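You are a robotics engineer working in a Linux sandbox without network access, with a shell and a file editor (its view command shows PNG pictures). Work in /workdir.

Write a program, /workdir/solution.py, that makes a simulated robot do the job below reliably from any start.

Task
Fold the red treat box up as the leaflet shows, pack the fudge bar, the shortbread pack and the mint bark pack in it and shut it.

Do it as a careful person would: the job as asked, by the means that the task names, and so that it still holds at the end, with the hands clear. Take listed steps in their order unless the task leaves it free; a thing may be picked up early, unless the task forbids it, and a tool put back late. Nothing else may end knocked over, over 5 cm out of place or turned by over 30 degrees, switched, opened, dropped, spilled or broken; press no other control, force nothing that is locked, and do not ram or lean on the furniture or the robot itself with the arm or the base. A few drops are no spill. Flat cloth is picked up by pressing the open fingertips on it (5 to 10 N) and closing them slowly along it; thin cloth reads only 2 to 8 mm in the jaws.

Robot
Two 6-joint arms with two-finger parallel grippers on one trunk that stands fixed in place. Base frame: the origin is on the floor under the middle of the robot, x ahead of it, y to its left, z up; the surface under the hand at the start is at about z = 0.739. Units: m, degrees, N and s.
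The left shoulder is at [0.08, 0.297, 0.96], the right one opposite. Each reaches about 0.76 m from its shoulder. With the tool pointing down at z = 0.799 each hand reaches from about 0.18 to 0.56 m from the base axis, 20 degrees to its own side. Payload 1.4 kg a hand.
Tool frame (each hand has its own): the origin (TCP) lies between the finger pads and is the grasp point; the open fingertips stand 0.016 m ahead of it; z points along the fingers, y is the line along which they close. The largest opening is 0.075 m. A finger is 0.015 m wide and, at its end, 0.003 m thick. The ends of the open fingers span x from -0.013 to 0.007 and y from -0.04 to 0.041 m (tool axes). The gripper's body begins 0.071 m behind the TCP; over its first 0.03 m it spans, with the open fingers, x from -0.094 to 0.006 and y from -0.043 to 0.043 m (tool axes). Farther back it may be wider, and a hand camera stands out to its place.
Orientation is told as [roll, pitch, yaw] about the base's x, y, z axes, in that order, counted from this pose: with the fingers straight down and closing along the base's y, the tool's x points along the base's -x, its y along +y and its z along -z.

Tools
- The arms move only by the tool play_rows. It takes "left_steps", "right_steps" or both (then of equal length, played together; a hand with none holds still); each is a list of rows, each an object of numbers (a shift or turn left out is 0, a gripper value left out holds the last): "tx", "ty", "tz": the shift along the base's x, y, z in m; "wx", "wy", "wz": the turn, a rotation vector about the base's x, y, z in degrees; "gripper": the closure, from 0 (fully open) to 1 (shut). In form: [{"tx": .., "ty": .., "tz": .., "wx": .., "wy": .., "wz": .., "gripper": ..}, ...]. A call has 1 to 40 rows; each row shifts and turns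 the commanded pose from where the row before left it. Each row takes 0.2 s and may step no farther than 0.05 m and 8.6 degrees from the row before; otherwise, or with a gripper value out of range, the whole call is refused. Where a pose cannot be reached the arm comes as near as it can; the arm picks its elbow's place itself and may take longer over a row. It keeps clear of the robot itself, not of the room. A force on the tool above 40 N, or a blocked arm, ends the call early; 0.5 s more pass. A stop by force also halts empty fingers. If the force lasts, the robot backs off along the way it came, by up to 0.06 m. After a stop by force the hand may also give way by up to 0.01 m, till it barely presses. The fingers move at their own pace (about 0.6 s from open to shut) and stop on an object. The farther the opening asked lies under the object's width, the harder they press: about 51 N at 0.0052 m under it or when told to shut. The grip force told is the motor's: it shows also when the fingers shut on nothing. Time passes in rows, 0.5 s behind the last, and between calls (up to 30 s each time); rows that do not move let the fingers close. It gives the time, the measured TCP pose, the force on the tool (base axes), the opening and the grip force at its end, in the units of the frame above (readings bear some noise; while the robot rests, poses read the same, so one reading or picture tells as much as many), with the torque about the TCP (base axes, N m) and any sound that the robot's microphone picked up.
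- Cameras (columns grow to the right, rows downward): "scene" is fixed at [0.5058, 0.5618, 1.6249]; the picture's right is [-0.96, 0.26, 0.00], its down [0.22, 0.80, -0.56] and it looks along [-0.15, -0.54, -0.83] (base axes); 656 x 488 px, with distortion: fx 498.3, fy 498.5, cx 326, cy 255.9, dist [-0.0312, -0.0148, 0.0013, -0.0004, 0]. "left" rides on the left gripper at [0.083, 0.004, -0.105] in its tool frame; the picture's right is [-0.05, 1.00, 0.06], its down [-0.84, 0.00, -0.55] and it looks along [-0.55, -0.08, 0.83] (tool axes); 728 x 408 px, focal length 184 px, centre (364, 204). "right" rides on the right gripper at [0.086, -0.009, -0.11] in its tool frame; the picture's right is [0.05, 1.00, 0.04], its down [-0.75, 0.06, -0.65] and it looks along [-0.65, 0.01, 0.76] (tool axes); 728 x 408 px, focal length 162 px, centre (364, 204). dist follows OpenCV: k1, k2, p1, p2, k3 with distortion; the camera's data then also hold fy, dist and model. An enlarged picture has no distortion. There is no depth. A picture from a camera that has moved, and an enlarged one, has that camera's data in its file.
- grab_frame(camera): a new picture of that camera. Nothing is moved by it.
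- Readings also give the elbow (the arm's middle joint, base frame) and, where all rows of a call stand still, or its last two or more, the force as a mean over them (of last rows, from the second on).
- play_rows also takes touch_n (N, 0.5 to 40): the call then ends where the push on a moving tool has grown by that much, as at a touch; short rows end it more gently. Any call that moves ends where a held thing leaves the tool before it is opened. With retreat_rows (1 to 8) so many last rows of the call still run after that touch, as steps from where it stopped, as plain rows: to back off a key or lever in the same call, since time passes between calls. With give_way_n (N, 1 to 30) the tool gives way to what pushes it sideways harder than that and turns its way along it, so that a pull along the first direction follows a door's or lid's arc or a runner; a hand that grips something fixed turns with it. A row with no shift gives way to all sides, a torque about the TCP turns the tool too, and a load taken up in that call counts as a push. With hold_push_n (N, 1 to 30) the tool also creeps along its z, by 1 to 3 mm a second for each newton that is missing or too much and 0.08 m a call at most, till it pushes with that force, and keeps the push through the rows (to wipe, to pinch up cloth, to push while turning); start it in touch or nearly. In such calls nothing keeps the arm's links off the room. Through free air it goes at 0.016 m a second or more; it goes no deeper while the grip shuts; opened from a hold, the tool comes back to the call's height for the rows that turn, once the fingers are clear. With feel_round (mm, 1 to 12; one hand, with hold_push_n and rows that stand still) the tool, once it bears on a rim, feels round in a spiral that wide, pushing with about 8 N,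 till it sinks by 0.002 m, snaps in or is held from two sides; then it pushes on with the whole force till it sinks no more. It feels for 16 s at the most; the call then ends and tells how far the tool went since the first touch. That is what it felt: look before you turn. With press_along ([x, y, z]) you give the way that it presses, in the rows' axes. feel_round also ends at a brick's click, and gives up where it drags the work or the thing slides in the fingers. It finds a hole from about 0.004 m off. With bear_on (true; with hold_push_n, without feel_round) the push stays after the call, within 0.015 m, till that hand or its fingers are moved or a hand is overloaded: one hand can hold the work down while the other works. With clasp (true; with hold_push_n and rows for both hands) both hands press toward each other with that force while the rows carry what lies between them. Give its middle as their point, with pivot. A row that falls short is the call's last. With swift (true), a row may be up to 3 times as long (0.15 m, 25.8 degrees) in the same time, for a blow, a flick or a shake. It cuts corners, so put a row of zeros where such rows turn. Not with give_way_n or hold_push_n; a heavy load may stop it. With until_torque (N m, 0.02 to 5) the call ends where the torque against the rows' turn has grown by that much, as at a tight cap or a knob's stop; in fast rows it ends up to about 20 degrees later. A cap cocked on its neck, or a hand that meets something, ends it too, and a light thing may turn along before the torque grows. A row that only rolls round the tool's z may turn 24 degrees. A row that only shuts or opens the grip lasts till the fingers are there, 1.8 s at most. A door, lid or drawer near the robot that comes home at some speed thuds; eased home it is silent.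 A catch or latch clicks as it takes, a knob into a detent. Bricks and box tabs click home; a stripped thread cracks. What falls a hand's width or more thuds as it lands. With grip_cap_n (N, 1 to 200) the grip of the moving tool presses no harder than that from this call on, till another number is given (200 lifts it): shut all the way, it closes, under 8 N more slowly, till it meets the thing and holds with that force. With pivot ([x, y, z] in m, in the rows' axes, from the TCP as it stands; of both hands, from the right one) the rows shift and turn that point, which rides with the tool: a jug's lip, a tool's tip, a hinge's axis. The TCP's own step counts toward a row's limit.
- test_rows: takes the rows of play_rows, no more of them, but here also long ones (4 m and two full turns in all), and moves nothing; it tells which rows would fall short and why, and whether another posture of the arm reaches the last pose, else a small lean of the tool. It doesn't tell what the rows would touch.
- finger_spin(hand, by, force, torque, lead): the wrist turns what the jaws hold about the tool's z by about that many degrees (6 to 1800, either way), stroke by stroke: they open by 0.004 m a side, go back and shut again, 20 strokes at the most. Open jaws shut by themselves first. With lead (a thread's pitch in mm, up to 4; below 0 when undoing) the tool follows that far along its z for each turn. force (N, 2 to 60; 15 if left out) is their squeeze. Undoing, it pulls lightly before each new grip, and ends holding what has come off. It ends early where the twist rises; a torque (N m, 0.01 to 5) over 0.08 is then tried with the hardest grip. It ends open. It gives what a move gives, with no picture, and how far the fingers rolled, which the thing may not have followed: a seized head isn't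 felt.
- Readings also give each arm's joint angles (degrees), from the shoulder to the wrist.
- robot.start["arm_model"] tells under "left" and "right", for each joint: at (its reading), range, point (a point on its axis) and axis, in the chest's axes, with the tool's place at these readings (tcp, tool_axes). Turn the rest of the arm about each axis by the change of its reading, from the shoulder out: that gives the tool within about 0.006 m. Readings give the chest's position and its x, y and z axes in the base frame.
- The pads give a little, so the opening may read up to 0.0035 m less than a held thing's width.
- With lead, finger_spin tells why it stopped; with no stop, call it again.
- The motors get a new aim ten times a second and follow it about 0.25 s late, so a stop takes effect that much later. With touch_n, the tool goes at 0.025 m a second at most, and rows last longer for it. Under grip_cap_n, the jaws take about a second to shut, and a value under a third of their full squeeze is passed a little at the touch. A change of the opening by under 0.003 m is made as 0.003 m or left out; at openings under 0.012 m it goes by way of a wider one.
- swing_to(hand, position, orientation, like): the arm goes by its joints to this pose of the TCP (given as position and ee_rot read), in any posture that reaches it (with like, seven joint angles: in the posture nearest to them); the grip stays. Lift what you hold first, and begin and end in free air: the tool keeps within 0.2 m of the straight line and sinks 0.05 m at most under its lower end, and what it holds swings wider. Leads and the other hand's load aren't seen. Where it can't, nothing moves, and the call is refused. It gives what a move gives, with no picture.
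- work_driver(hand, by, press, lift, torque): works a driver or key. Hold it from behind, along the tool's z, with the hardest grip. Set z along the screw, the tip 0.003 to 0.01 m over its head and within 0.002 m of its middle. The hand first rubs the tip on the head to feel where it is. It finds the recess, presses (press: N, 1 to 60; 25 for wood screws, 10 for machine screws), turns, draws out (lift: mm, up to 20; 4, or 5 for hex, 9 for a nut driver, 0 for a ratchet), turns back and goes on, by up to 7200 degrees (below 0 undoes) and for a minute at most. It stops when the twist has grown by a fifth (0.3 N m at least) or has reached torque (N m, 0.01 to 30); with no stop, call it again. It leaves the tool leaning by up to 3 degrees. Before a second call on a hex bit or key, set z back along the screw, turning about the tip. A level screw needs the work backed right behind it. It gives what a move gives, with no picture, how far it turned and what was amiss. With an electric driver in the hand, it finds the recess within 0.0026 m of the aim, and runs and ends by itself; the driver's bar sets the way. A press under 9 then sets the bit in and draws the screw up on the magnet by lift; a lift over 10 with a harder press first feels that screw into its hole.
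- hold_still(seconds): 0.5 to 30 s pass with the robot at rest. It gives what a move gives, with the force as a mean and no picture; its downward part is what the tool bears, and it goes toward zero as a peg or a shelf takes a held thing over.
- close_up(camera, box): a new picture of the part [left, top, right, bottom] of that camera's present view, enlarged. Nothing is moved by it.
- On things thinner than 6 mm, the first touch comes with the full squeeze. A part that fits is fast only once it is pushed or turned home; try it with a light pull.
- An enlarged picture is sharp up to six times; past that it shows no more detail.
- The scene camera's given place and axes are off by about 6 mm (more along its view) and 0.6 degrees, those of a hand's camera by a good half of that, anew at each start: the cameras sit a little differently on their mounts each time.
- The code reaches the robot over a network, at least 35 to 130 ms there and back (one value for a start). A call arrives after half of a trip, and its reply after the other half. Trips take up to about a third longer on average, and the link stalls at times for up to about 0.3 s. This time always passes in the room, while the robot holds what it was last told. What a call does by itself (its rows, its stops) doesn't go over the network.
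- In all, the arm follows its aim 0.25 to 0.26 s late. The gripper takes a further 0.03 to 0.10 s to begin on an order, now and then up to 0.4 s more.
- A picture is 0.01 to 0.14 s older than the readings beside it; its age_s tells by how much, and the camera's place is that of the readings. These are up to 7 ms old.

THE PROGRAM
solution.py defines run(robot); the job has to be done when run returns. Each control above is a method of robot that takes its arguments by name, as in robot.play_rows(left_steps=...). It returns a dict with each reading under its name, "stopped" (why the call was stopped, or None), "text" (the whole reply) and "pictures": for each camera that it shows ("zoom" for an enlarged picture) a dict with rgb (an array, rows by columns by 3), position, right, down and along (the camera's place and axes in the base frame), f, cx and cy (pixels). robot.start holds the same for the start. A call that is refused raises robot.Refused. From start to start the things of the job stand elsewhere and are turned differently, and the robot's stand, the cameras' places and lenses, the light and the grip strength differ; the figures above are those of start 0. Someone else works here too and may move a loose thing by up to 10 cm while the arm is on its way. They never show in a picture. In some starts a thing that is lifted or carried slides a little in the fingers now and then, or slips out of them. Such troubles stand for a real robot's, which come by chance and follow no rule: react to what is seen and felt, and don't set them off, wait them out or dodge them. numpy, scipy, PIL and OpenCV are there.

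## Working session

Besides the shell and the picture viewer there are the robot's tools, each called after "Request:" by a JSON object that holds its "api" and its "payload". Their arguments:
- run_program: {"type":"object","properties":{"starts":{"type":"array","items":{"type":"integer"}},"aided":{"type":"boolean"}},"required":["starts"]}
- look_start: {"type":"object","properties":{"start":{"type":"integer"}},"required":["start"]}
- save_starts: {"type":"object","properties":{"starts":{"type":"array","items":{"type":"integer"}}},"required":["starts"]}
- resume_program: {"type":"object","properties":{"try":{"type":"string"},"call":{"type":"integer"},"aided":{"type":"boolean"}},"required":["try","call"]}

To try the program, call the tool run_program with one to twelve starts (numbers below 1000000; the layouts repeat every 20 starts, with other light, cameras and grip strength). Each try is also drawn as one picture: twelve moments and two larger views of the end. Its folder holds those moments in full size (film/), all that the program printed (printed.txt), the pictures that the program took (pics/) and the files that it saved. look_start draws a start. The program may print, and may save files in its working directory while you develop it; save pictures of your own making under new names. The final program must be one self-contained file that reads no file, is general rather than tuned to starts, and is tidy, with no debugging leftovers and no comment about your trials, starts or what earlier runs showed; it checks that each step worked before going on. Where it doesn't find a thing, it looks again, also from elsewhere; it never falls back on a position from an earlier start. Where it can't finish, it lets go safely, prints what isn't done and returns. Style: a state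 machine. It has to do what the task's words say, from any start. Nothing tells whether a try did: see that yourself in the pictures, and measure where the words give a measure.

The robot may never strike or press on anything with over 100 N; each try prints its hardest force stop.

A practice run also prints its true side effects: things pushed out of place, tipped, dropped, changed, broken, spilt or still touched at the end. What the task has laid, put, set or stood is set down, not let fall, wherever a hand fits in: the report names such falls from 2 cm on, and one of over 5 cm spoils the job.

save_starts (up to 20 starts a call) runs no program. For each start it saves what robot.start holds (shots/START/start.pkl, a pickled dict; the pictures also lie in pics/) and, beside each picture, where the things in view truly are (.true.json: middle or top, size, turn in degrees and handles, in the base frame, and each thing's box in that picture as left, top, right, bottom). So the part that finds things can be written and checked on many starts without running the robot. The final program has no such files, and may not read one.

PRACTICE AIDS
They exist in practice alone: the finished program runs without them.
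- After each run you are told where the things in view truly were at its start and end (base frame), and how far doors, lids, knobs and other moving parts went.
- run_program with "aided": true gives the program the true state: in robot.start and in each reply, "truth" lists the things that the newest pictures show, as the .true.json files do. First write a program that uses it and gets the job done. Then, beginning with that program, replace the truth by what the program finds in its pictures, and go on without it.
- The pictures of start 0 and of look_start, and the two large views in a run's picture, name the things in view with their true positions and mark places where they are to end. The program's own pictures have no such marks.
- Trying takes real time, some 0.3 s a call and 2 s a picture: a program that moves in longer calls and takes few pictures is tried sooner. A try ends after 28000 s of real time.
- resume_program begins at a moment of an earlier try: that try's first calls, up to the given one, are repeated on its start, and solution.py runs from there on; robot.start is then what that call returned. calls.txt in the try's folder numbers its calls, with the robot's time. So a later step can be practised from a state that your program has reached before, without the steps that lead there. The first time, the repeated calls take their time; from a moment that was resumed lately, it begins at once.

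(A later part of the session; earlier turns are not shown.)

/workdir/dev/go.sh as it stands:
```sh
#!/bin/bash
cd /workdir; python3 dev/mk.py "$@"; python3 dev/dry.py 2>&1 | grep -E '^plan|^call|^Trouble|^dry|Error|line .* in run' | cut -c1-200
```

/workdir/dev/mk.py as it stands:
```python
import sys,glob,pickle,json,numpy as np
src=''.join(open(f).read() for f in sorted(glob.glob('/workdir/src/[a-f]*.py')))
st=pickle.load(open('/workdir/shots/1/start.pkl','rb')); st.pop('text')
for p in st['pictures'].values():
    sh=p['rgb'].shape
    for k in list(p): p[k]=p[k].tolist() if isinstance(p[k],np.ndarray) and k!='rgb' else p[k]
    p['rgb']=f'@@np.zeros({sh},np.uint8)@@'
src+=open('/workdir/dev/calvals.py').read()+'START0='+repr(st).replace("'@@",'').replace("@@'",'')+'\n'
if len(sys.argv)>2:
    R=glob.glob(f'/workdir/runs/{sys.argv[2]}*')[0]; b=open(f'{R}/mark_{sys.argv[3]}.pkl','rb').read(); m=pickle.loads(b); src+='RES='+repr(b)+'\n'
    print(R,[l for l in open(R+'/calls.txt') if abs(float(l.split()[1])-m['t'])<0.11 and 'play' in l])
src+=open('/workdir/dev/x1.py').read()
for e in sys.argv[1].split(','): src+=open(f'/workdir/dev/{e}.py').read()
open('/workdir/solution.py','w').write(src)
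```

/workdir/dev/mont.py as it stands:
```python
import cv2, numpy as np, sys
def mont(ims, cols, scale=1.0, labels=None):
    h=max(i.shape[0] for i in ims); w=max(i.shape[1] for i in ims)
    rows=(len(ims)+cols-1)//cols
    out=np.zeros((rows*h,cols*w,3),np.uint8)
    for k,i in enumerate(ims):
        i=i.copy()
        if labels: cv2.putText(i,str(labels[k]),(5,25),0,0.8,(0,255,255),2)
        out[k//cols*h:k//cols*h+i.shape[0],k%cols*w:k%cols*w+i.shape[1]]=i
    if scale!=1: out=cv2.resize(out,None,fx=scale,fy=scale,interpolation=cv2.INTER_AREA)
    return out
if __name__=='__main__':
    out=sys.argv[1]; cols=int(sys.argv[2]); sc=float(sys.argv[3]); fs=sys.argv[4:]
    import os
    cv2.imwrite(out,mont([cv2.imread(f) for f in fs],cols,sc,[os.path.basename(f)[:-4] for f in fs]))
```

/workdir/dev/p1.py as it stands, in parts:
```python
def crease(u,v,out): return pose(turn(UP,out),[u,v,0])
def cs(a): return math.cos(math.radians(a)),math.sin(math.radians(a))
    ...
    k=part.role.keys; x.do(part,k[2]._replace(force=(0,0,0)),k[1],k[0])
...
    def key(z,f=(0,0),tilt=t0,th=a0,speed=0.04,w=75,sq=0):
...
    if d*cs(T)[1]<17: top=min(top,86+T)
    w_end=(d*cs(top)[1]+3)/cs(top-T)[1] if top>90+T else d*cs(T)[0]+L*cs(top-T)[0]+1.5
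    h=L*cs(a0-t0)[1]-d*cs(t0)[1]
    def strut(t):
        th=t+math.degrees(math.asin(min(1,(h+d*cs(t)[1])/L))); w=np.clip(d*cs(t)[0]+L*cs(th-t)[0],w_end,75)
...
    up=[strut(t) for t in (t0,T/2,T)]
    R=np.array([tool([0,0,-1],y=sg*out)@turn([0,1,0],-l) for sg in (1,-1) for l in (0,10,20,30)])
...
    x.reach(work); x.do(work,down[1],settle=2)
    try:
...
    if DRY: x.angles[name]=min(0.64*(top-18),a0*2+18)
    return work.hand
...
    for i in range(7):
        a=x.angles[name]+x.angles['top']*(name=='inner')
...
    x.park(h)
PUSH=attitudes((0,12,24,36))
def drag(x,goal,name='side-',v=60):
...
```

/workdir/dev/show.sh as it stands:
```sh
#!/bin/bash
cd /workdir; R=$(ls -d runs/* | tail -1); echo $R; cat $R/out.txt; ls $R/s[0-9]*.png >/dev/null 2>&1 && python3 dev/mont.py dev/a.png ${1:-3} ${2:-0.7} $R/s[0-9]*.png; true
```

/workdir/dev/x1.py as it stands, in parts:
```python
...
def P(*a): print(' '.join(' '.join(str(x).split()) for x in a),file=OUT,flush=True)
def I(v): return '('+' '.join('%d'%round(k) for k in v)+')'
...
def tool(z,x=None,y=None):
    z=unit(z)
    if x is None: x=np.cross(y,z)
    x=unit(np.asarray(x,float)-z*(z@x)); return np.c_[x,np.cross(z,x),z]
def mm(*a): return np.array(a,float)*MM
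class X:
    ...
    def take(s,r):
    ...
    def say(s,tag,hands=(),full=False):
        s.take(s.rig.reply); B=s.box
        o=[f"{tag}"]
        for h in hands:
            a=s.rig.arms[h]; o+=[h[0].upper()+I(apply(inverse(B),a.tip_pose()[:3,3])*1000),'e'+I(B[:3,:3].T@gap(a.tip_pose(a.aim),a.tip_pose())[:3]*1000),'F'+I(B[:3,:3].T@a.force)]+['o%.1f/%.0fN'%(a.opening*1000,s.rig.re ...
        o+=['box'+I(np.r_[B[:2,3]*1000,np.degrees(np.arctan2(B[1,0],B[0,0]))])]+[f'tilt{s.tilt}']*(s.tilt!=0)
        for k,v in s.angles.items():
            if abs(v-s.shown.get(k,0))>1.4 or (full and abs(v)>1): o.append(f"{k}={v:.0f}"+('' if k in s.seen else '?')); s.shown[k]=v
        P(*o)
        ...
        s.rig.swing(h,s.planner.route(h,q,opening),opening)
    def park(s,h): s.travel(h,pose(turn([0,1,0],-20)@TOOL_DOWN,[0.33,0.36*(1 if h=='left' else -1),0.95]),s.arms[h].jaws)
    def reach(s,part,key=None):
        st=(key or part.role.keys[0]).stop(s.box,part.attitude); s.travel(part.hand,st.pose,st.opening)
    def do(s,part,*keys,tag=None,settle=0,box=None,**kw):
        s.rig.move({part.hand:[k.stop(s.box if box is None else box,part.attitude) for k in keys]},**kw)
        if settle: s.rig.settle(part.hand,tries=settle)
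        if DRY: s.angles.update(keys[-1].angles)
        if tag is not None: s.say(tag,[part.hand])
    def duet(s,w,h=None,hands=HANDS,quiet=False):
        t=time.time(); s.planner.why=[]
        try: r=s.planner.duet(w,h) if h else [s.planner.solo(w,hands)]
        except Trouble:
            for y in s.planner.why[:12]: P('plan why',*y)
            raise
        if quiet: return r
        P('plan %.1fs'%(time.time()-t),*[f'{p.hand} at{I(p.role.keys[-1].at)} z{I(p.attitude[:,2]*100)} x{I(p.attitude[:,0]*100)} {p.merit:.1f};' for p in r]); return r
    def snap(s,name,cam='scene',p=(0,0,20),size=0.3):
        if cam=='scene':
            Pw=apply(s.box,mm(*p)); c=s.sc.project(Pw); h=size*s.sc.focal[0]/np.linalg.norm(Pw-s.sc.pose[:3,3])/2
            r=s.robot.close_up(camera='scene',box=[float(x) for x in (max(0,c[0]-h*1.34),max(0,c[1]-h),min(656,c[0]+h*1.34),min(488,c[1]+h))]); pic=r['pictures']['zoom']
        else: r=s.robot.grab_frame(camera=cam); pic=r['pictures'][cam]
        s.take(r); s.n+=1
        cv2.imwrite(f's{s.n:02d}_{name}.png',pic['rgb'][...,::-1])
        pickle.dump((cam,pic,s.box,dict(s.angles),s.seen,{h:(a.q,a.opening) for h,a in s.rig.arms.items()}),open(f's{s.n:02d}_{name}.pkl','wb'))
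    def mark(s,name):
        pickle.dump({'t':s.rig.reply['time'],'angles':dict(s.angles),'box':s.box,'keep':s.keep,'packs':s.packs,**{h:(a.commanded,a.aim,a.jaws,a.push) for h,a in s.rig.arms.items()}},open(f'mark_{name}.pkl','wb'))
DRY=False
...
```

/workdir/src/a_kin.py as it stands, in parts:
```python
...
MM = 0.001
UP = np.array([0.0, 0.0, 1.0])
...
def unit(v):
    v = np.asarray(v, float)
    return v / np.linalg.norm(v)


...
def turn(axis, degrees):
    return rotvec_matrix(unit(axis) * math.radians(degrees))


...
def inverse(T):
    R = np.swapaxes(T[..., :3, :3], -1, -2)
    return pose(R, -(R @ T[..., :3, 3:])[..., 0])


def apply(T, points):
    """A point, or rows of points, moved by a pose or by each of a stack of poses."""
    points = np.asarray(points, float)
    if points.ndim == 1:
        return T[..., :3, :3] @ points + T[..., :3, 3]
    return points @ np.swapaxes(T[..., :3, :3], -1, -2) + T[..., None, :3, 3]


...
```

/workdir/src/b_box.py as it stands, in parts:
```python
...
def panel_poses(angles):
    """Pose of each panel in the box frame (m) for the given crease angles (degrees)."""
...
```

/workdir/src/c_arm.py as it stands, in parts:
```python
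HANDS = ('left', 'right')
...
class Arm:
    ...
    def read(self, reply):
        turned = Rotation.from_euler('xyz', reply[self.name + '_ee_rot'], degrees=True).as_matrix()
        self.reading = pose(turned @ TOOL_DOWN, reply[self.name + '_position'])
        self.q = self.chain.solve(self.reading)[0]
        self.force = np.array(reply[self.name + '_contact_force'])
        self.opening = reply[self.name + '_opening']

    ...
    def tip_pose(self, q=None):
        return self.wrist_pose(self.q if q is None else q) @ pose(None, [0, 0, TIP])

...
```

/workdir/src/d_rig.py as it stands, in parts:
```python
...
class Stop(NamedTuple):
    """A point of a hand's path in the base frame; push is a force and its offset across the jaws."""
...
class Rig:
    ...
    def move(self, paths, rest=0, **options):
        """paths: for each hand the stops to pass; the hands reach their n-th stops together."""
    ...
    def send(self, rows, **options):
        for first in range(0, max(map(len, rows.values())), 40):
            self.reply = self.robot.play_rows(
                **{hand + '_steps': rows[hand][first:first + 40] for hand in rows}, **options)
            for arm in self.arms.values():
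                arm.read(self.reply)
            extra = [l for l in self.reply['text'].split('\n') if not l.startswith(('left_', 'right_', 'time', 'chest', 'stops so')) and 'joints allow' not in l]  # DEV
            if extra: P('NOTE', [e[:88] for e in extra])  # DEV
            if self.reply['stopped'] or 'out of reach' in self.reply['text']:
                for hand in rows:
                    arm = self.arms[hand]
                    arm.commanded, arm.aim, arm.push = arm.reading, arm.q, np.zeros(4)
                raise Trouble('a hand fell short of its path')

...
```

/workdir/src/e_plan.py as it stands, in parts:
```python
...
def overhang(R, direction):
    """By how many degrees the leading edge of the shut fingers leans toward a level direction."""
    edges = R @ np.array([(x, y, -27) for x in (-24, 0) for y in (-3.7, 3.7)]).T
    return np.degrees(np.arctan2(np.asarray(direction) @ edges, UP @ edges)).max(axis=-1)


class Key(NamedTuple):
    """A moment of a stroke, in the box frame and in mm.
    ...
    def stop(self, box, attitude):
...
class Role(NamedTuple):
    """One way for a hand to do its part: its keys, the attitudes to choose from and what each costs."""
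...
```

Request:
{"api": "run_program", "payload": {"starts": [1], "aided": true}}

```text
start 1: the program ran to its end; ended at 43 s after 21 calls; force stops 1, the hardest at 40 N; side effects: treat box is still touched; picture: runs/032_start1/film.png
truly, at the start (base frame, m): red treat box middle [0.365, 0.037, 0.74], turned -179.0 degrees; fudge bar middle [0.206, 0.441, 0.749], turned -117.0 degrees; red treat box inside top [0.365, 0.035, 0.742], turned -179.0 degrees; shortbread pack middle [0.525, 0.138, 0.748], turned -92.0 degrees; mint bark pack middle [0.586, -0.322, 0.748], turned 9.0 degrees; red treat box wall top middle [0.363, 0.181, 0.74], turned to -0.0 degrees (shut 90.0, open 0.0); red treat box front wall middle [0.363, 0.153, 0.74], turned to -0.0 degrees (shut 90.0, open 0.0); red treat box inner wall middle [0.362, 0.208, 0.74], turned to 0.0 degrees (shut 90.0, open 0.0); red treat box right front ear middle [0.252, 0.153, 0.74], turned to -0.0 degrees (shut 90.0, open 0.0); red treat box left front ear middle [0.474, 0.156, 0.74], turned to -0.0 degrees (shut 90.0, open 0.0); red treat box right back ear middle [0.255, -0.081, 0.74], turned to 0.0 degrees (shut 90.0, open 0.0); red treat box right side middle [0.253, 0.035, 0.74], turned to 0.0 degrees (shut 90.0, open 0.0); red treat box back wall middle [0.366, -0.08, 0.74], turned to -0.0 degrees (shut 90.0, open 0.0); red treat box left side middle [0.476, 0.038, 0.74], turned to 0.0 degrees (shut 90.0, open 0.0); red treat box right lid wing middle [0.267, -0.195, 0.74], turned to 0.0 degrees (shut 90.0, open 0.0); red treat box lid middle [0.368, -0.191, 0.74], turned to 0.0 degrees (shut 90.0, open 0.0)
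truly, at the end (base frame, m): red treat box middle [0.362, 0.035, 0.74], turned -179.0 degrees; fudge bar middle [0.206, 0.441, 0.749], turned -117.0 degrees; red treat box inside top [0.362, 0.033, 0.742], turned -179.0 degrees; shortbread pack middle [0.525, 0.138, 0.748], turned -92.0 degrees; mint bark pack middle [0.586, -0.322, 0.748], turned 9.0 degrees; red treat box left side middle [0.472, 0.037, 0.748], turned to 17.4 degrees (shut 90.0, open 0.0); red treat box left back ear middle [0.473, -0.079, 0.748], turned to 0.0 degrees (shut 90.0, open 0.0); red treat box left front ear middle [0.47, 0.154, 0.748], turned to 0.0 degrees (shut 90.0, open 0.0); red treat box front wall middle [0.36, 0.151, 0.74], turned to 0.0 degrees (shut 90.0, open 0.0); red treat box back wall middle [0.363, -0.081, 0.74], turned to 0.0 degrees (shut 90.0, open 0.0); red treat box wall top middle [0.36, 0.179, 0.74], turned to -0.0 degrees (shut 90.0, open 0.0); red treat box inner wall middle [0.359, 0.207, 0.74], turned to -0.0 degrees (shut 90.0, open 0.0); red treat box right side middle [0.25, 0.033, 0.74], turned to 0.0 degrees (shut 90.0, open 0.0); red treat box left lid wing middle [0.466, -0.194, 0.74], turned to 0.0 degrees (shut 90.0, open 0.0); red treat box lid flap middle [0.366, -0.299, 0.74], turned to 0.0 degrees (shut 90.0, open 0.0); red treat box right back ear middle [0.252, -0.082, 0.74], turned to 0.1 degrees (shut 90.0, open 0.0)
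truly, parts that move: red treat box wall top turns from 90 (shut) to 0 (open) degrees: -0 at the start, -0 to -0 on the way, -0 at the end; red treat box front wall turns from 90 (shut) to 0 (open) degrees: -0 at the start, -0 to 0.1 on the way, 0 at the end; red treat box inner wall turns from 90 (shut) to 0 (open) degrees: 0 at the start, 0 to 0 on the way, -0 at the end; red treat box right front ear turns from 90 (shut) to 0 (open) degrees: -0 at the start, -0 to -0 on the way, 0 at the end; red treat box left front ear turns from 90 (shut) to 0 (open) degrees: -0 at the start, -0 to -0 on the way, 0 at the end; red treat box right back ear turns from 90 (shut) to 0 (open) degrees: 0 at the start, 0 to 0.1 on the way, 0.1 at the end; red treat box right side turns from 90 (shut) to 0 (open) degrees: 0 at the start, 0 to 0 on the way, 0 at the end; red treat box back wall turns from 90 (shut) to 0 (open) degrees: -0 at the start, -0 to -0 on the way, 0 at the end
```

```bash
cd /workdir; dev/show.sh 3 0.7
```

```text
runs/032_start1
plan 0.0s left at(-68 0 2) z(0 0 -100) x(0 -100 0) -0.4;
d19 top130 w19 66/7:15 53/0:5 51/0:5 47/0:5(67 47) L(-81 5 14) e(8 5 -8) F(1 -4 24) o46.9/0N box(367 37 -179) side-=5
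rest box(367 37 -179)
NOTE 42.9 ['stopped in row 7 (left hand): the force on the tool passed its limit at 40 N (the readings are from after the stop); the commanded pose is now the measured one']
TROUBLE a hand fell short of its path
at L(-102 2 15) e(0 0 0) F(2 -2 2) o52.8/2N R(38 395 208) e(1 0 -2) F(0 0 -1) box(362 35 -179) side-=39
```

```bash
cd /workdir; python3 - <<'E'
s=open('dev/p1.py').read()
a=s.index('def fold_round'); b=s.index('PUSH=')
s=s[:a]+'''def fold_round(x,name,C,L,a0,top,T=33,dmax=99):
    Rc=C[:3,:3]; out=Rc[:,0]; d=min(68-L*cs(a0)[0]-1.5*cs(a0)[1],L-3,dmax); flat=a0<7; t0=-3 if flat else -1
    Pr,Pin,cap=(22,5,12) if flat else (18,1,7); slip=np.zeros(3); B=x.box.copy()
    def key(z,f=(0,0),tilt=t0,th=a0,speed=0.04,w=75,sq=0):
        return Key(apply(C,[-d,0,z])+slip,w,Rc@[f[0],0,f[1]],turn(-Rc[:,1],tilt),out,{name:th},speed,sq)
    if d*cs(T)[1]<17: top=min(top,86+T)
    w_end=(d*cs(top)[1]+3)/cs(top-T)[1] if top>90+T else d*cs(T)[0]+L*cs(top-T)[0]+1.5
    h=L*cs(a0-t0)[1]-d*cs(t0)[1]
    def strut(t):
        th=t+math.degrees(math.asin(min(1,(h+d*cs(t)[1])/L))); w=np.clip(d*cs(t)[0]+L*cs(th-t)[0],w_end,75)
        return key(1.5,(-Pin,-Pr),t,th,0.02 if a0<35 else 0.04,w,min(12,w-w_end))
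    down=[key(62,tilt=5),key(8,speed=0.08),key(1.5,(0,-3),speed=0.02),key(1.5,(0,-Pr)),key(1.5,(-Pin,-Pr))]
    up=[strut(t) for t in (t0,T/2,T)]
    R=np.array([tool([0,0,-1],y=sg*out)@turn([0,1,0],-l) for sg in (1,-1) for l in (0,10,20,30)])
    work,=x.duet([Role([down[0],down[-1],up[-1],key(1.5,(-4,-Pr),T,top,w=w_end)],R,np.tile([0,0.5,1.5,4],2),(name,'inner','top'))],quiet=a0>2)
    arm=x.arms[work.hand]; log=[]
    def inner():
        M=inverse(B)@arm.tip_pose(); return (M[:3,3]-M[:3,1]*np.sign(M[:3,1]@out)*arm.opening/2)/MM*[1,1,0]
    def note(): x.take(x.rig.reply); log.append('%.0f/%.0f:%.0f F%.0f'%(arm.opening/MM,x.rig.reply[work.hand+'_gripper_force'],x.angles[name]+x.angles['top']*(name=='inner'),np.linalg.norm(arm.force)))
    x.reach(work); x.do(work,down[1],settle=2)
    try:
        x.do(work,*down[2:],box=B); p0=inner(); x.do(work,up[0],grip_cap_n=cap,rest=4,box=B); note()
        x.do(work,*up[1:],box=B,rest=1); note(); last=1
        while (w_end+3)*MM<arm.opening<last-0.004 and a0>14:
            slip=inner()-p0; last=arm.opening
            w=max(last/MM-12,w_end); x.do(work,key(1.5,(-Pin,-Pr),T,top,w=w+3,sq=4),rest=3,box=B); note()
    except Trouble as e: log.append('STOP')
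    slip=inner()-p0; M=inverse(B)@arm.tip_pose(); t=math.degrees(math.asin(M[2,1]*np.sign(M[:3,1]@out)))
    x.do(work,key(1.5,(0,-10),t),key(1.5,(0,-8),8,speed=0.08),key(1.5,(0,0),8),key(62,tilt=8,speed=0.08),grip_cap_n=200,box=B)
    x.say(f'd{d:.0f} w{w_end:.0f} '+' | '.join(log)+' slip'+I(slip@Rc[:,:2]))
    if DRY: x.angles[name]=min(0.64*(top-18),a0*2+18)
    return work.hand
def fold(x,name,C,L,goal=90,enough=None,**k):
    for i in range(7):
        a=x.angles[name]+x.angles['top']*(name=='inner')
        if a>(enough or goal-5): break
        h=fold_round(x,name,C,L,a,min(goal/0.64+24,172),**k)
    x.park(h)
'''+s[b:]
open('dev/p1.py','w').write(s)
s=open('src/d_rig.py').read()
s=s.replace("P('NOTE', self.reply['time'], extra)","P('NOTE', [e[:88] for e in extra])")
open('src/d_rig.py','w').write(s)
E
cat > dev/e10.py <<'E'

def main(x):
    for h in HANDS: x.park(h)
    fold(x,'side-',crease(-86.5,0,180),49,goal=90,enough=78)
    x.mark('far')
    drag(x,(0.40,0.0,-180))
    fold(x,'side+',crease(86.5,-30,0),49,goal=90,enough=78)
    x.snap('end'); x.mark('sides')
E
dev/go.sh p1,e10
```

```text
plan 0.0s left at(-68 0 2) z(0 0 -100) x(0 -100 0) -0.0;
plan 0.0s right at(-115 99 75) z(-7 0 -100) x(0 100 0) -0.0;
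plan 0.0s left at(68 -30 2) z(0 17 -98) x(0 -98 -17) -0.5;
  File "/workdir/solution.py", line 770, in run
Trouble: the left hand cannot reach [0.382, 0.023, 0.763]
```

Request:
{"api": "run_program", "payload": {"starts": [1], "aided": true}}

```text
start 1: the program ran to its end; ended at 254 s after 120 calls; force stops 0; side effects: none; picture: runs/033_start1/film.png
truly, at the start (base frame, m): red treat box middle [0.365, 0.037, 0.74], turned -179.0 degrees; fudge bar middle [0.206, 0.441, 0.749], turned -117.0 degrees; red treat box inside top [0.365, 0.035, 0.742], turned -179.0 degrees; shortbread pack middle [0.525, 0.138, 0.748], turned -92.0 degrees; mint bark pack middle [0.586, -0.322, 0.748], turned 9.0 degrees; red treat box wall top middle [0.363, 0.181, 0.74], turned to -0.0 degrees (shut 90.0, open 0.0); red treat box front wall middle [0.363, 0.153, 0.74], turned to -0.0 degrees (shut 90.0, open 0.0); red treat box inner wall middle [0.362, 0.208, 0.74], turned to 0.0 degrees (shut 90.0, open 0.0); red treat box right front ear middle [0.252, 0.153, 0.74], turned to -0.0 degrees (shut 90.0, open 0.0); red treat box left front ear middle [0.474, 0.156, 0.74], turned to -0.0 degrees (shut 90.0, open 0.0); red treat box right back ear middle [0.255, -0.081, 0.74], turned to 0.0 degrees (shut 90.0, open 0.0); red treat box right side middle [0.253, 0.035, 0.74], turned to 0.0 degrees (shut 90.0, open 0.0); red treat box back wall middle [0.366, -0.08, 0.74], turned to -0.0 degrees (shut 90.0, open 0.0); red treat box left side middle [0.476, 0.038, 0.74], turned to 0.0 degrees (shut 90.0, open 0.0); red treat box right lid wing middle [0.267, -0.195, 0.74], turned to 0.0 degrees (shut 90.0, open 0.0); red treat box lid middle [0.368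, -0.191, 0.74], turned to 0.0 degrees (shut 90.0, open 0.0)
truly, at the end (base frame, m): red treat box middle [0.423, -0.001, 0.74], turned 177.0 degrees; fudge bar middle [0.206, 0.441, 0.749], turned -117.0 degrees; red treat box inside top [0.423, -0.003, 0.742], turned 177.0 degrees; shortbread pack middle [0.54, 0.139, 0.748], turned -84.0 degrees; mint bark pack middle [0.586, -0.322, 0.748], turned 9.0 degrees; red treat box lid flap middle [0.408, -0.335, 0.74], turned to 0.0 degrees (shut 90.0, open 0.0); red treat box right lid wing middle [0.311, -0.227, 0.74], turned to 0.1 degrees (shut 90.0, open 0.0); red treat box lid middle [0.413, -0.228, 0.74], turned to -0.0 degrees (shut 90.0, open 0.0); red treat box inner wall middle [0.431, 0.17, 0.74], turned to -0.0 degrees (shut 90.0, open 0.0); red treat box right front ear middle [0.333, 0.121, 0.763], turned to 0.3 degrees (shut 90.0, open 0.0); red treat box left lid wing middle [0.514, -0.236, 0.74], turned to 0.0 degrees (shut 90.0, open 0.0); red treat box right back ear middle [0.322, -0.112, 0.763], turned to 0.1 degrees (shut 90.0, open 0.0); red treat box wall top middle [0.43, 0.143, 0.74], turned to -0.0 degrees (shut 90.0, open 0.0); red treat box back wall middle [0.418, -0.117, 0.74], turned to -0.0 degrees (shut 90.0, open 0.0); red treat box front wall middle [0.429, 0.115, 0.74], turned to 0.1 degrees (shut 90.0, open 0.0); red treat box left back ear middle [0.509, -0.121, 0.764], turned to 0.0 degrees (shut 90.0, open 0.0)
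truly, parts that move: red treat box wall top turns from 90 (shut) to 0 (open) degrees: -0 at the start, -0 to -0 on the way, -0 at the end; red treat box front wall turns from 90 (shut) to 0 (open) degrees: -0 at the start, -0 to 0.3 on the way, 0.1 at the end; red treat box inner wall turns from 90 (shut) to 0 (open) degrees: 0 at the start, 0 to 0 on the way, -0 at the end; red treat box right front ear turns from 90 (shut) to 0 (open) degrees: -0 at the start, -0 to 0.3 on the way, 0.3 at the end; red treat box left front ear turns from 90 (shut) to 0 (open) degrees: -0 at the start, -8.3 to 3.2 on the way, 2.3 at the end; red treat box right back ear turns from 90 (shut) to 0 (open) degrees: 0 at the start, 0 to 0.1 on the way, 0.1 at the end; red treat box right side turns from 90 (shut) to 0 (open) degrees: 0 at the start, 0 to 128.9 on the way, 67.4 at the end; red treat box back wall turns from 90 (shut) to 0 (open) degrees: -0 at the start, -0.5 to -0 on the way, -0 at the end
```

```bash
cd /workdir; dev/show.sh 3 0.7
```

```text
runs/033_start1
plan 0.0s left at(-68 0 2) z(0 0 -100) x(0 -100 0) -0.0;
d19 w21 68/15:1 F22 | 59/8:48 F24 slip(4 -1) box(366 37 -179) side-=20
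d21 w23 70/8:21 F19 | 48/6:65 F17 | 48/5:65 F25 slip(10 -4) box(362 36 -179) side-=33
d26 w27 69/5:34 F17 | 34/0:96 F19 | 25/0:106 F24 slip(9 -4) box(359 35 -179) side-=53
d38 w17 54/1:70 F16 | 25/4:136 F17 | 22/5:136 F24 slip(5 -3) box(359 35 -179) side-=73
d46 w20 50/12:89 F16 | 33/4:136 F19 | 30/5:138 F24 slip(3 -2) box(360 35 -179) side-=78
d46 w20 51/7:89 F16 | 33/5:137 F20 | 30/5:139 F25 slip(3 -2) box(360 35 -179) side-=80
plan 0.0s right at(-138 97 74) z(15 -50 -85) x(9 87 -49) -3.0;
grip R(-92 60 27) e(-1 0 -1) F(0 0 1) o2.0/55N box(360 35 -179)
dragged R(-92 61 27) e(1 0 -1) F(5 2 2) o2.0/55N box(398 1 180)
free R(-102 60 69) e(-1 0 -5) F(7 1 0) o29.9/0N box(398 1 180)
plan 0.0s left at(68 -30 2) z(0 17 -98) x(0 -98 -17) -0.5;
d19 w21 65/15:-0 F27 | 50/0:17 F19 slip(2 -2) box(398 1 180) side+=17
d21 w22 63/6:17 F22 | 47/1:50 F17 | 44/6:48 F19 slip(8 -2) box(405 0 179) side+=19
d21 w23 64/8:20 F23 | 44/6:53 F16 | 44/6:53 F20 slip(9 -2) box(411 -1 178) side+=25
d23 w24 64/10:25 F22 | 42/6:62 F17 | 42/6:62 F20 slip(10 -2) box(418 -2 178) side+=31
d25 w26 64/6:32 F24 | 39/4:71 F16 | 37/11:72 F18 slip(12 -3) box(424 -2 177) front ear-=3 side+=37
d28 w28 64/5:38 F24 | 28/1:111 F17 slip(0 -2) box(424 -2 177) side+=54
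d38 w17 53/0:66 F24 | 22/2:129 F16 | 16/2:126 F18 slip(10 -5) box(423 -1 177) side+=67
```

```bash
cd /workdir
cat > dev/p2.py <<'E'

def grips(x,vs=(-60,0,60),sides='+-'):
    roles=[]
    for sd in sides:
        name='side'+sd; sg=int(sd+'1'); F=panel_poses(x.angles)[name]
        R=np.array([F[:3,:3]@tool([-sg,0,0],y=[0,0,s_])@turn([0,1,0],l) for s_ in (1,-1) for l in (0,15,-15,30,-30,-45)])
        for v in vs:
            def key(r,w): return Key(apply(F,mm(sg*(86.5+r),v,0))/MM,w)
            roles.append(Role([key(72,30),key(27,30),key(27,0)],R,np.tile([0,0.5,0.5,2,2,4],2),(name,'front ear'+sd,'back ear'+sd)))
    return roles
def take(x,part):
    k=part.role.keys; x.reach(part); x.do(part,k[1],settle=1); x.do(part,k[2],grip_cap_n=30,rest=3,tag='grip'); x.keep['hold']=(part.hand,k[0].stop(x.box,part.attitude).pose)
def let_go(x):
    h,T=x.keep['hold']; a=x.arms[h]; x.rig.move({h:[Stop(a.tip_pose(a.aim),0.03),Stop(T,0.03)]},grip_cap_n=200); x.park(h)
def ear(x,name,top=146):
    su=int(name[-1]+'1'); sv=-1 if name[0]=='f' else 1; a0=x.angles[name]
    def key(a,up=0,now=None,speed=0.05):
        F=panel_poses({**x.angles,name:a})[name]; return Key(apply(F,mm(su*113,sv*128,-6))/MM+UP*up,angles={name:a if now is None else now},speed=speed)
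    arc=[key(a) for a in np.linspace(a0,top,7)]; k=[key(a0-35,45,a0),key(a0-35,0,a0)]+arc+[key(115),key(85),key(62,0,80),key(62,45,80)]
    n=panel_poses({**x.angles,name:top})[name][:3,2]; o=overhang(PUSH,unit(n*[1,1,0])); ok=o<12
    work,hd=x.duet([Role(k[:2]+arc[3::3]+k[-1:],PUSH[ok],(4*(1+PUSH[:,2,2]))[ok],(name,))],grips(x,(-sv*60,0)))
    take(x,hd); x.reach(work); B=x.box.copy(); x.do(work,*k[1:9],rest=1,tag='top'); x.do(work,*k[9:],box=B); x.park(work.hand); let_go(x); x.say('rest')
def wall_point(th,b,r,w=0): return apply(panel_poses({'front':th,'top':b/2,'inner':b/2})['inner'],mm(0,-147.5-r,w))/MM
def front(x,u=0):
    b0=x.angles['top']+x.angles['inner']; th0=x.angles['front']; U=np.array([u,0,0])
    def key(p,t=-28,w=0,f=(0,0),th=0,b=0,speed=0.03,sq=0): return Key(p+U,w,(0,*f),turn([-1,0,0],t),(0,-1,0),{'front':th,'top':b/2,'inner':b/2},speed,sq)
    def edge(th,b,lap):
        p=wall_point(th,b,47,-1.5)+[0,-3+lap*0.45,-lap]; p[2]=max(p[2],-1); return key(p,th=th,b=b)
    def face(th,b,r,**k): return key(wall_point(th,b,r,-4),th=th,b=b,**k)
    down=[key(np.array([0,-206,45.]),b=b0),key(np.array([0,-206,0.]),b=b0)]
    rise=[edge(0,b0,7),edge(6,22,9),edge(18,30,12),face(35,34,32),face(55,40,32),face(75,46,32),face(90,55,32)]
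    roll=[face(90,75,33,w=36,f=(2,0)),face(90,100,34,w=46,f=(2,0)),face(90,125,35,w=42,t=-22,f=(1,-2)),face(90,150,35,w=30,t=-10,f=(0,-2)),key(np.array([0,-83.,16]),0,10,th=90,b=180,sq=10)]
    free=[key(np.array([0,-75.,16]),0,26,th=90,b=180),key(np.array([0,-75.,75]),0,26,th=90,b=180,speed=0.06)]
    R=np.array([tool([0,0,-1],y=[0,sg,0])@turn([0,1,0],-l) for sg in (1,-1) for l in (0,10,20)])
    work,hd=x.duet([Role([down[0],down[1],rise[-1],roll[1],roll[-1],free[-1]],R,np.tile([0,0.5,1.5],2),('front','top','inner','front ear+','front ear-'))],grips(x,(60,20)))
    take(x,hd); x.reach(work); B=x.box.copy(); x.do(work,down[1],settle=2,tag='down')
    for i in (0,2,4): x.do(work,*rise[i:i+2+(i==4)],box=B,tag='rise')
    x.snap('up',p=(0,-80,30),size=0.25)
    for k in roll[:-1]: x.do(work,k,box=B,tag='roll')
    x.snap('roll',p=(0,-80,30),size=0.25)
    x.do(work,roll[-1],box=B,rest=4,tag='pinch'); x.do(work,*free,box=B); x.park(work.hand); let_go(x); x.say('rest',full=True)
E
cat > dev/e12.py <<'E'

def main(x):
    fold(x,'side+',crease(86.5,-30,0),49,goal=90,enough=74)
    drag(x,(0.38,-0.03,-180))
    fold(x,'inner',crease(0,-144,-90),50.2,enough=8)
    x.mark('creased')
    ear(x,'front ear+'); ear(x,'front ear-')
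    x.snap('ears',p=(0,-80,30),size=0.25); x.mark('ears')
    front(x); x.snap('front',p=(0,-80,30),size=0.25); x.mark('front')
E
dev/go.sh p1,p2,e12 033 sides
```

```text
/workdir/runs/033_start1 ['119 253.9 s play_rows\n']
  File "/workdir/solution.py", line 771, in run
Trouble: the left hand cannot reach [0.405, 0.024, 0.762]
```

```bash
cd /workdir; python3 - <<'E'
s=open('dev/dry.py').read()
s=s.replace("r_=R();","""_read=G['Arm'].read
def read(a,r):
    _read(a,r)
    if hasattr(a,'jaws'): a.q=a.aim; a.opening=a.jaws
G['Arm'].read=read
r_=R();""")
open('dev/dry.py','w').write(s)
E
dev/go.sh p1,p2,e12 033 sides
```

```text
/workdir/runs/033_start1 ['119 253.9 s play_rows\n']
plan 0.0s right at(-61 86 74) z(18 -26 -95) x(-5 -97 25) -2.0;
  File "/workdir/solution.py", line 771, in run
TypeError: can't multiply sequence by non-int of type 'numpy.bool'
```

```bash
cd /workdir; sed -i 's/\*(0.001<a.opening<0.073)/*int(0.001<a.opening<0.073)/' dev/x1.py; dev/go.sh p1,p2,e12 033 sides
```

```text
/workdir/runs/033_start1 ['119 253.9 s play_rows\n']
dry ok
plan 0.0s right at(-61 86 74) z(18 -26 -95) x(-5 -97 25) -2.0;
plan 0.0s left at(0 -126 2) z(-17 0 -98) x(98 0 -17) -0.5;
plan 0.2s left at(53 -112 69) z(0 0 -100) x(50 87 0) -0.0; right at(-92 60 27) z(18 -26 -95) x(-5 -97 25) -0.5;
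plan 0.2s left at(-60 -112 77) z(-18 10 -98) x(26 96 5) -0.1; right at(-92 60 27) z(18 -26 -95) x(-5 -97 25) -0.5;
plan 0.1s left at(0 -75 75) z(-34 0 -94) x(94 0 -34) -1.5; right at(-92 60 27) z(18 -26 -95) x(-5 -97 25) -0.5;
```

Request:
{"api": "resume_program", "payload": {"try": "033_start1", "call": 119, "aided": true}}

```text
start 1: the program ran to its end; ended at 420 s after 71 calls; force stops 0; side effects: none; picture: runs/034_start1/film.png
truly, at the start (base frame, m): red treat box middle [0.365, 0.037, 0.74], turned -179.0 degrees; fudge bar middle [0.206, 0.441, 0.749], turned -117.0 degrees; red treat box inside top [0.365, 0.035, 0.742], turned -179.0 degrees; shortbread pack middle [0.525, 0.138, 0.748], turned -92.0 degrees; mint bark pack middle [0.586, -0.322, 0.748], turned 9.0 degrees; red treat box wall top middle [0.363, 0.181, 0.74], turned to -0.0 degrees (shut 90.0, open 0.0); red treat box front wall middle [0.363, 0.153, 0.74], turned to -0.0 degrees (shut 90.0, open 0.0); red treat box inner wall middle [0.362, 0.208, 0.74], turned to 0.0 degrees (shut 90.0, open 0.0); red treat box right front ear middle [0.252, 0.153, 0.74], turned to -0.0 degrees (shut 90.0, open 0.0); red treat box left front ear middle [0.474, 0.156, 0.74], turned to -0.0 degrees (shut 90.0, open 0.0); red treat box right back ear middle [0.255, -0.081, 0.74], turned to 0.0 degrees (shut 90.0, open 0.0); red treat box right side middle [0.253, 0.035, 0.74], turned to 0.0 degrees (shut 90.0, open 0.0); red treat box back wall middle [0.366, -0.08, 0.74], turned to -0.0 degrees (shut 90.0, open 0.0); red treat box left side middle [0.476, 0.038, 0.74], turned to 0.0 degrees (shut 90.0, open 0.0); red treat box right lid wing middle [0.267, -0.195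, 0.74], turned to 0.0 degrees (shut 90.0, open 0.0); red treat box lid middle [0.368, -0.191, 0.74], turned to 0.0 degrees (shut 90.0, open 0.0)
truly, at the end (base frame, m): red treat box middle [0.371, -0.03, 0.74], turned -178.0 degrees; fudge bar middle [0.206, 0.441, 0.749], turned -117.0 degrees; red treat box inside top [0.371, -0.031, 0.742], turned -178.0 degrees; shortbread pack middle [0.54, 0.139, 0.748], turned -84.0 degrees; mint bark pack middle [0.586, -0.322, 0.748], turned 9.0 degrees; red treat box lid flap middle [0.381, -0.363, 0.74], turned to 0.0 degrees (shut 90.0, open 0.0); red treat box right lid wing middle [0.277, -0.263, 0.74], turned to 0.1 degrees (shut 90.0, open 0.0); red treat box lid middle [0.378, -0.257, 0.74], turned to 0.0 degrees (shut 90.0, open 0.0); red treat box left lid wing middle [0.479, -0.257, 0.74], turned to 0.0 degrees (shut 90.0, open 0.0); red treat box right back ear middle [0.278, -0.148, 0.763], turned to -1.1 degrees (shut 90.0, open 0.0); red treat box inner wall middle [0.366, 0.141, 0.746], turned to 8.0 degrees (shut 90.0, open 0.0); red treat box back wall middle [0.374, -0.146, 0.74], turned to -0.0 degrees (shut 90.0, open 0.0); red treat box left back ear middle [0.466, -0.143, 0.764], turned to 0.0 degrees (shut 90.0, open 0.0); red treat box wall top middle [0.367, 0.115, 0.741], turned to 3.5 degrees (shut 90.0, open 0.0); red treat box right front ear middle [0.297, 0.067, 0.773], turned to 69.7 degrees (shut 90.0, open 0.0); red treat box front wall middle [0.367, 0.087, 0.74], turned to 0.1 degrees (shut 90.0, open 0.0)
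truly, parts that move: red treat box wall top turns from 90 (shut) to 0 (open) degrees: -0 at the start, -0 to 16.2 on the way, 3.5 at the end; red treat box front wall turns from 90 (shut) to 0 (open) degrees: -0 at the start, -0 to 0.3 on the way, 0.1 at the end; red treat box inner wall turns from 90 (shut) to 0 (open) degrees: 0 at the start, 0 to 26.5 on the way, 8 at the end; red treat box right front ear turns from 90 (shut) to 0 (open) degrees: -0 at the start, -1.1 to 136.5 on the way, 69.7 at the end; red treat box left front ear turns from 90 (shut) to 0 (open) degrees: -0 at the start, -8.3 to 145.1 on the way, 74.8 at the end; red treat box right back ear turns from 90 (shut) to 0 (open) degrees: 0 at the start, -1.1 to 0.1 on the way, -1.1 at the end; red treat box right side turns from 90 (shut) to 0 (open) degrees: 0 at the start, 0 to 134.6 on the way, 67.3 at the end; red treat box back wall turns from 90 (shut) to 0 (open) degrees: -0 at the start, -0.5 to 0.6 on the way, -0 at the end
```

```bash
cd /workdir; dev/show.sh 2 0.7
```

```text
runs/034_start1
d46 w20 53/0:78 F23 | 28/2:134 F17 | 20/3:135 F17 slip(11 -5) box(422 -1 177) front ear-=2 side+=74 side-=79
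plan 0.0s right at(-62 86 74) z(18 -26 -95) x(-5 -97 25) -2.1;
grip R(-92 61 27) e(0 1 0) F(-6 -1 0) o2.2/56N box(422 -1 177)
dragged R(-93 63 26) e(0 -1 -1) F(-9 -2 4) o2.2/55N box(379 -25 179) tilt1
free R(-103 62 69) e(0 -2 -5) F(0 0 -4) o30.1/0N box(379 -25 179)
plan 0.0s left at(0 -126 2) z(-17 0 -98) x(98 0 -17) -0.5;
d18 w20 66/11:0 F24 | 56/7:43 F20 slip(4 1) box(378 -27 180) top=4 inner=8
plan 0.2s left at(63 -112 79) z(0 21 -98) x(50 85 18) -0.1; right at(-92 60 26) z(19 -26 -95) x(5 97 -25) -0.5;
grip R(-91 61 23) e(1 1 -3) F(3 1 0) o2.2/29N box(378 -27 180)
top L(66 -64 32) e(1 -3 -1) F(-1 -2 3) box(377 -29 -180) front ear+=136 side+=67
rest box(377 -28 180) front ear+=70
plan 0.2s left at(-60 -112 77) z(-10 18 -98) x(27 95 15) -0.1; right at(-92 60 26) z(20 -26 -95) x(-5 -97 25) -0.5;
grip R(-92 61 26) e(-1 1 0) F(1 0 0) o2.4/29N box(378 -29 -180)
top L(-71 -63 30) e(3 -6 -1) F(8 -6 1) box(371 -29 -178) front ear-=145
rest box(371 -29 -179)
plan 0.1s left at(0 -75 75) z(-17 0 -98) x(98 0 -17) -0.5; right at(-92 60 26) z(20 -26 -95) x(-5 -97 25) -0.5;
grip R(-92 60 27) e(-1 1 1) F(3 0 0) o2.4/28N box(371 -29 -178) front ear-=75
down L(0 -207 0) e(1 -1 0) F(5 -4 6) box(371 -29 -178)
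rise L(-1 -192 16) e(0 -4 -3) F(1 -1 -3) box(371 -29 -178)
rise L(0 -153 60) e(1 -1 -2) F(0 -2 -4) box(371 -29 -178)
rise L(1 -66 76) e(2 -1 -1) F(5 -5 1) box(371 -29 -178)
roll L(2 -65 64) e(3 7 5) F(0 1 3) o36.1/0N box(371 -29 -178)
roll L(3 -65 45) e(4 7 5) F(0 1 3) o45.8/0N box(371 -29 -178)
roll L(5 -75 23) e(5 -1 -4) F(5 -4 2) o42.7/0N box(371 -29 -178)
roll L(2 -82 15) e(3 -3 -4) F(5 -5 2) o29.7/0N box(371 -29 -178)
pinch L(0 -90 17) e(1 -1 1) F(6 -6 1) box(371 -29 -178)
rest box(371 -29 -178) top=4 inner=8 front ear+=70 front ear-=75? back ear+=-1 side+=67? side-=78?
```

View /workdir/dev/a.png

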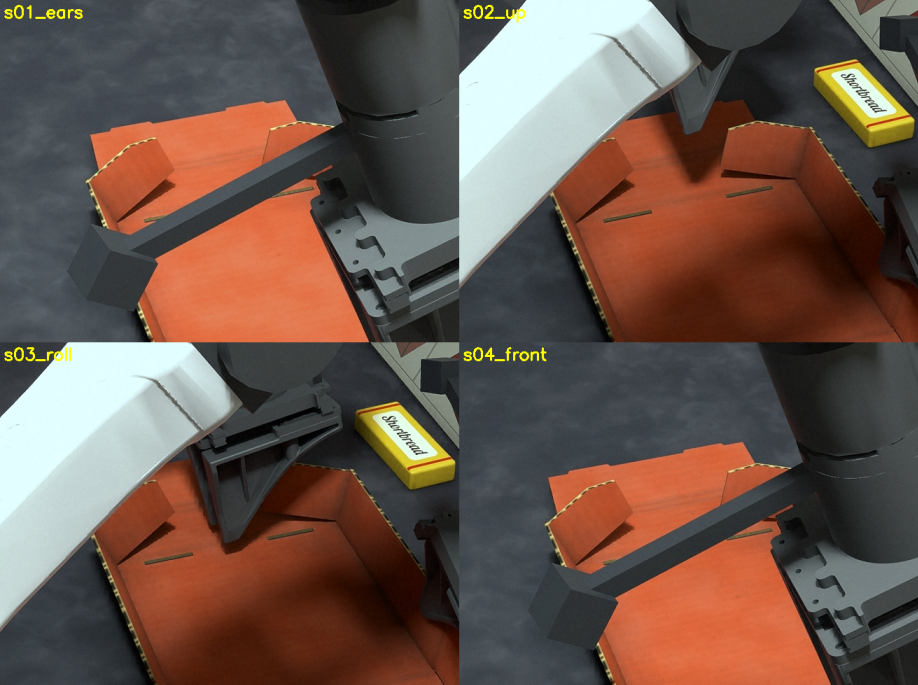

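```bash
cd /workdir
python3 - <<'E'
s=open('dev/p2.py').read()
s=s.replace("rise=[edge(0,b0,7),edge(6,22,9),edge(18,30,12),face(35,34,32),","rise=[key(np.array([0,-178,1.]),f=(2,0),b=30),face(4,32,18,f=(1,0)),face(18,34,25),face(35,36,30),")
open('dev/p2.py','w').write(s)
s=open('dev/x1.py').read()
s=s.replace("[0.33,0.36*(1 if h=='left' else -1),0.95]","[0.33,0.36,0.95] if h=='left' else [0.22,-0.52,0.95]")
open('dev/x1.py','w').write(s)
E
cat > dev/e13.py <<'E'

def main(x):
    front(x); x.snap('front',p=(0,-80,30),size=0.25); x.mark('front')
E
dev/go.sh p1,p2,e13 034 ears
```

```text
/workdir/runs/034_start1 ['166 376.0 s play_rows\n']
dry ok
plan 0.1s left at(0 -75 75) z(-17 0 -98) x(98 0 -17) -0.5; right at(-92 60 26) z(20 -26 -95) x(-5 -97 25) -0.5;
```

Request:
{"api": "resume_program", "payload": {"try": "034_start1", "call": 166, "aided": true}}

```text
start 1: the program ran to its end; ended at 421 s after 23 calls; force stops 0; side effects: none; picture: runs/035_start1/film.png
truly, at the start (base frame, m): red treat box middle [0.365, 0.037, 0.74], turned -179.0 degrees; fudge bar middle [0.206, 0.441, 0.749], turned -117.0 degrees; red treat box inside top [0.365, 0.035, 0.742], turned -179.0 degrees; shortbread pack middle [0.525, 0.138, 0.748], turned -92.0 degrees; mint bark pack middle [0.586, -0.322, 0.748], turned 9.0 degrees; red treat box wall top middle [0.363, 0.181, 0.74], turned to -0.0 degrees (shut 90.0, open 0.0); red treat box front wall middle [0.363, 0.153, 0.74], turned to -0.0 degrees (shut 90.0, open 0.0); red treat box inner wall middle [0.362, 0.208, 0.74], turned to 0.0 degrees (shut 90.0, open 0.0); red treat box right front ear middle [0.252, 0.153, 0.74], turned to -0.0 degrees (shut 90.0, open 0.0); red treat box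 left front ear middle [0.474, 0.156, 0.74], turned to -0.0 degrees (shut 90.0, open 0.0); red treat box right back ear middle [0.255, -0.081, 0.74], turned to 0.0 degrees (shut 90.0, open 0.0); red treat box right side middle [0.253, 0.035, 0.74], turned to 0.0 degrees (shut 90.0, open 0.0); red treat box back wall middle [0.366, -0.08, 0.74], turned to -0.0 degrees (shut 90.0, open 0.0); red treat box left side middle [0.476, 0.038, 0.74], turned to 0.0 degrees (shut 90.0, open 0.0); red treat box right lid wing middle [0.267, -0.195, 0.74], turned to 0.0 degrees (shut 90.0, open 0.0); red treat box lid middle [0.368, -0.191, 0.74], turned to 0.0 degrees (shut 90.0, open 0.0)
truly, at the end (base frame, m): red treat box middle [0.37, -0.035, 0.74], turned -178.0 degrees; red treat box inside top [0.37, -0.037, 0.742], turned -178.0 degrees; shortbread pack middle [0.54, 0.139, 0.748], turned -84.0 degrees; mint bark pack middle [0.586, -0.322, 0.748], turned 9.0 degrees; red treat box inner wall middle [0.366, 0.083, 0.811], turned to 15.9 degrees (shut 90.0, open 0.0); red treat box lid flap middle [0.381, -0.369, 0.74], turned to 0.0 degrees (shut 90.0, open 0.0); red treat box wall top middle [0.366, 0.086, 0.783], turned to 27.2 degrees (shut 90.0, open 0.0); red treat box right lid wing middle [0.276, -0.269, 0.74], turned to 0.1 degrees (shut 90.0, open 0.0); red treat box front wall middle [0.366, 0.071, 0.76], turned to 54.2 degrees (shut 90.0, open 0.0); red treat box right front ear middle [0.301, 0.058, 0.771], turned to 76.9 degrees (shut 90.0, open 0.0); red treat box left front ear middle [0.43, 0.061, 0.77], turned to 79.2 degrees (shut 90.0, open 0.0); red treat box lid middle [0.377, -0.262, 0.74], turned to 0.1 degrees (shut 90.0, open 0.0); red treat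 box right back ear middle [0.28, -0.154, 0.764], turned to -1.1 degrees (shut 90.0, open 0.0); red treat box left lid wing middle [0.478, -0.262, 0.74], turned to 0.0 degrees (shut 90.0, open 0.0); treat box leaflet middle [0.679, 0.13, 0.871], turned -88.0 degrees; red treat box right side middle [0.277, -0.038, 0.764], turned to 74.6 degrees (shut 90.0, open 0.0)
truly, parts that move: red treat box wall top turns from 90 (shut) to 0 (open) degrees: -0 at the start, -0 to 53.4 on the way, 27.2 at the end; red treat box front wall turns from 90 (shut) to 0 (open) degrees: -0 at the start, -0 to 97.6 on the way, 54.2 at the end; red treat box inner wall turns from 90 (shut) to 0 (open) degrees: 0 at the start, 0 to 33.4 on the way, 15.9 at the end; red treat box right front ear turns from 90 (shut) to 0 (open) degrees: -0 at the start, -1.1 to 136.5 on the way, 76.9 at the end; red treat box left front ear turns from 90 (shut) to 0 (open) degrees: -0 at the start, -0 to 145.1 on the way, 79.2 at the end; red treat box right back ear turns from 90 (shut) to 0 (open) degrees: 0 at the start, -1.1 to 0.1 on the way, -1.1 at the end; red treat box right side turns from 90 (shut) to 0 (open) degrees: 0 at the start, 0 to 134.6 on the way, 74.6 at the end; red treat box back wall turns from 90 (shut) to 0 (open) degrees: -0 at the start, -0.3 to 0.6 on the way, -0.2 at the end
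```

```bash
cd /workdir; dev/show.sh 3 0.6
```

```text
runs/035_start1
plan 0.1s left at(0 -75 75) z(-17 0 -98) x(98 0 -17) -0.5; right at(-92 60 26) z(20 -26 -95) x(-5 -97 25) -0.5;
grip R(-92 61 26) e(0 2 -1) F(6 1 0) o2.4/29N box(371 -29 -179) top=4 inner=8? front ear+=70 front ear-=75 side+=67 side-=78
down L(-1 -207 0) e(0 -1 0) F(4 -2 4) box(370 -29 -179)
rise L(-1 -190 6) e(4 -16 -7) F(0 -7 -3) box(370 -39 -177) top=6 inner=10
rise L(-1 -169 53) e(3 -10 -8) F(0 -2 -6) box(370 -39 -177) top=14 front=21 inner=20
rise L(-1 -82 76) e(2 -8 -1) F(6 -6 2) box(370 -39 -177) top=11 front=89 inner=16 front ear+=92 front ear-=90
roll L(-1 -80 67) e(2 2 8) F(-1 -1 6) o35.6/0N box(370 -39 -177) top=18 front=95 inner=24 front ear+=105 front ear-=120
roll L(-2 -74 55) e(2 8 15) F(-1 -3 7) o45.8/0N box(369 -40 -177) top=32 front=96 inner=26 front ear+=114 front ear-=131 side+=71
roll L(-2 -71 51) e(2 13 24) F(5 -8 13) o42.9/1N box(369 -40 -177) top=38 inner=28 front ear+=120 front ear-=139 side+=74
roll L(-2 -70 52) e(1 19 32) F(5 -9 17) o31.2/5N box(369 -40 -177) top=41 inner=33 front ear+=123 front ear-=134 side+=76
pinch L(-5 -77 52) e(-2 22 36) F(6 -6 18) box(370 -40 -177) top=53 inner=20 front ear+=129
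rest box(370 -35 -178) top=27 front=54 inner=16 front ear+=77 front ear-=79 back ear+=-1 side+=76? side-=78?
```

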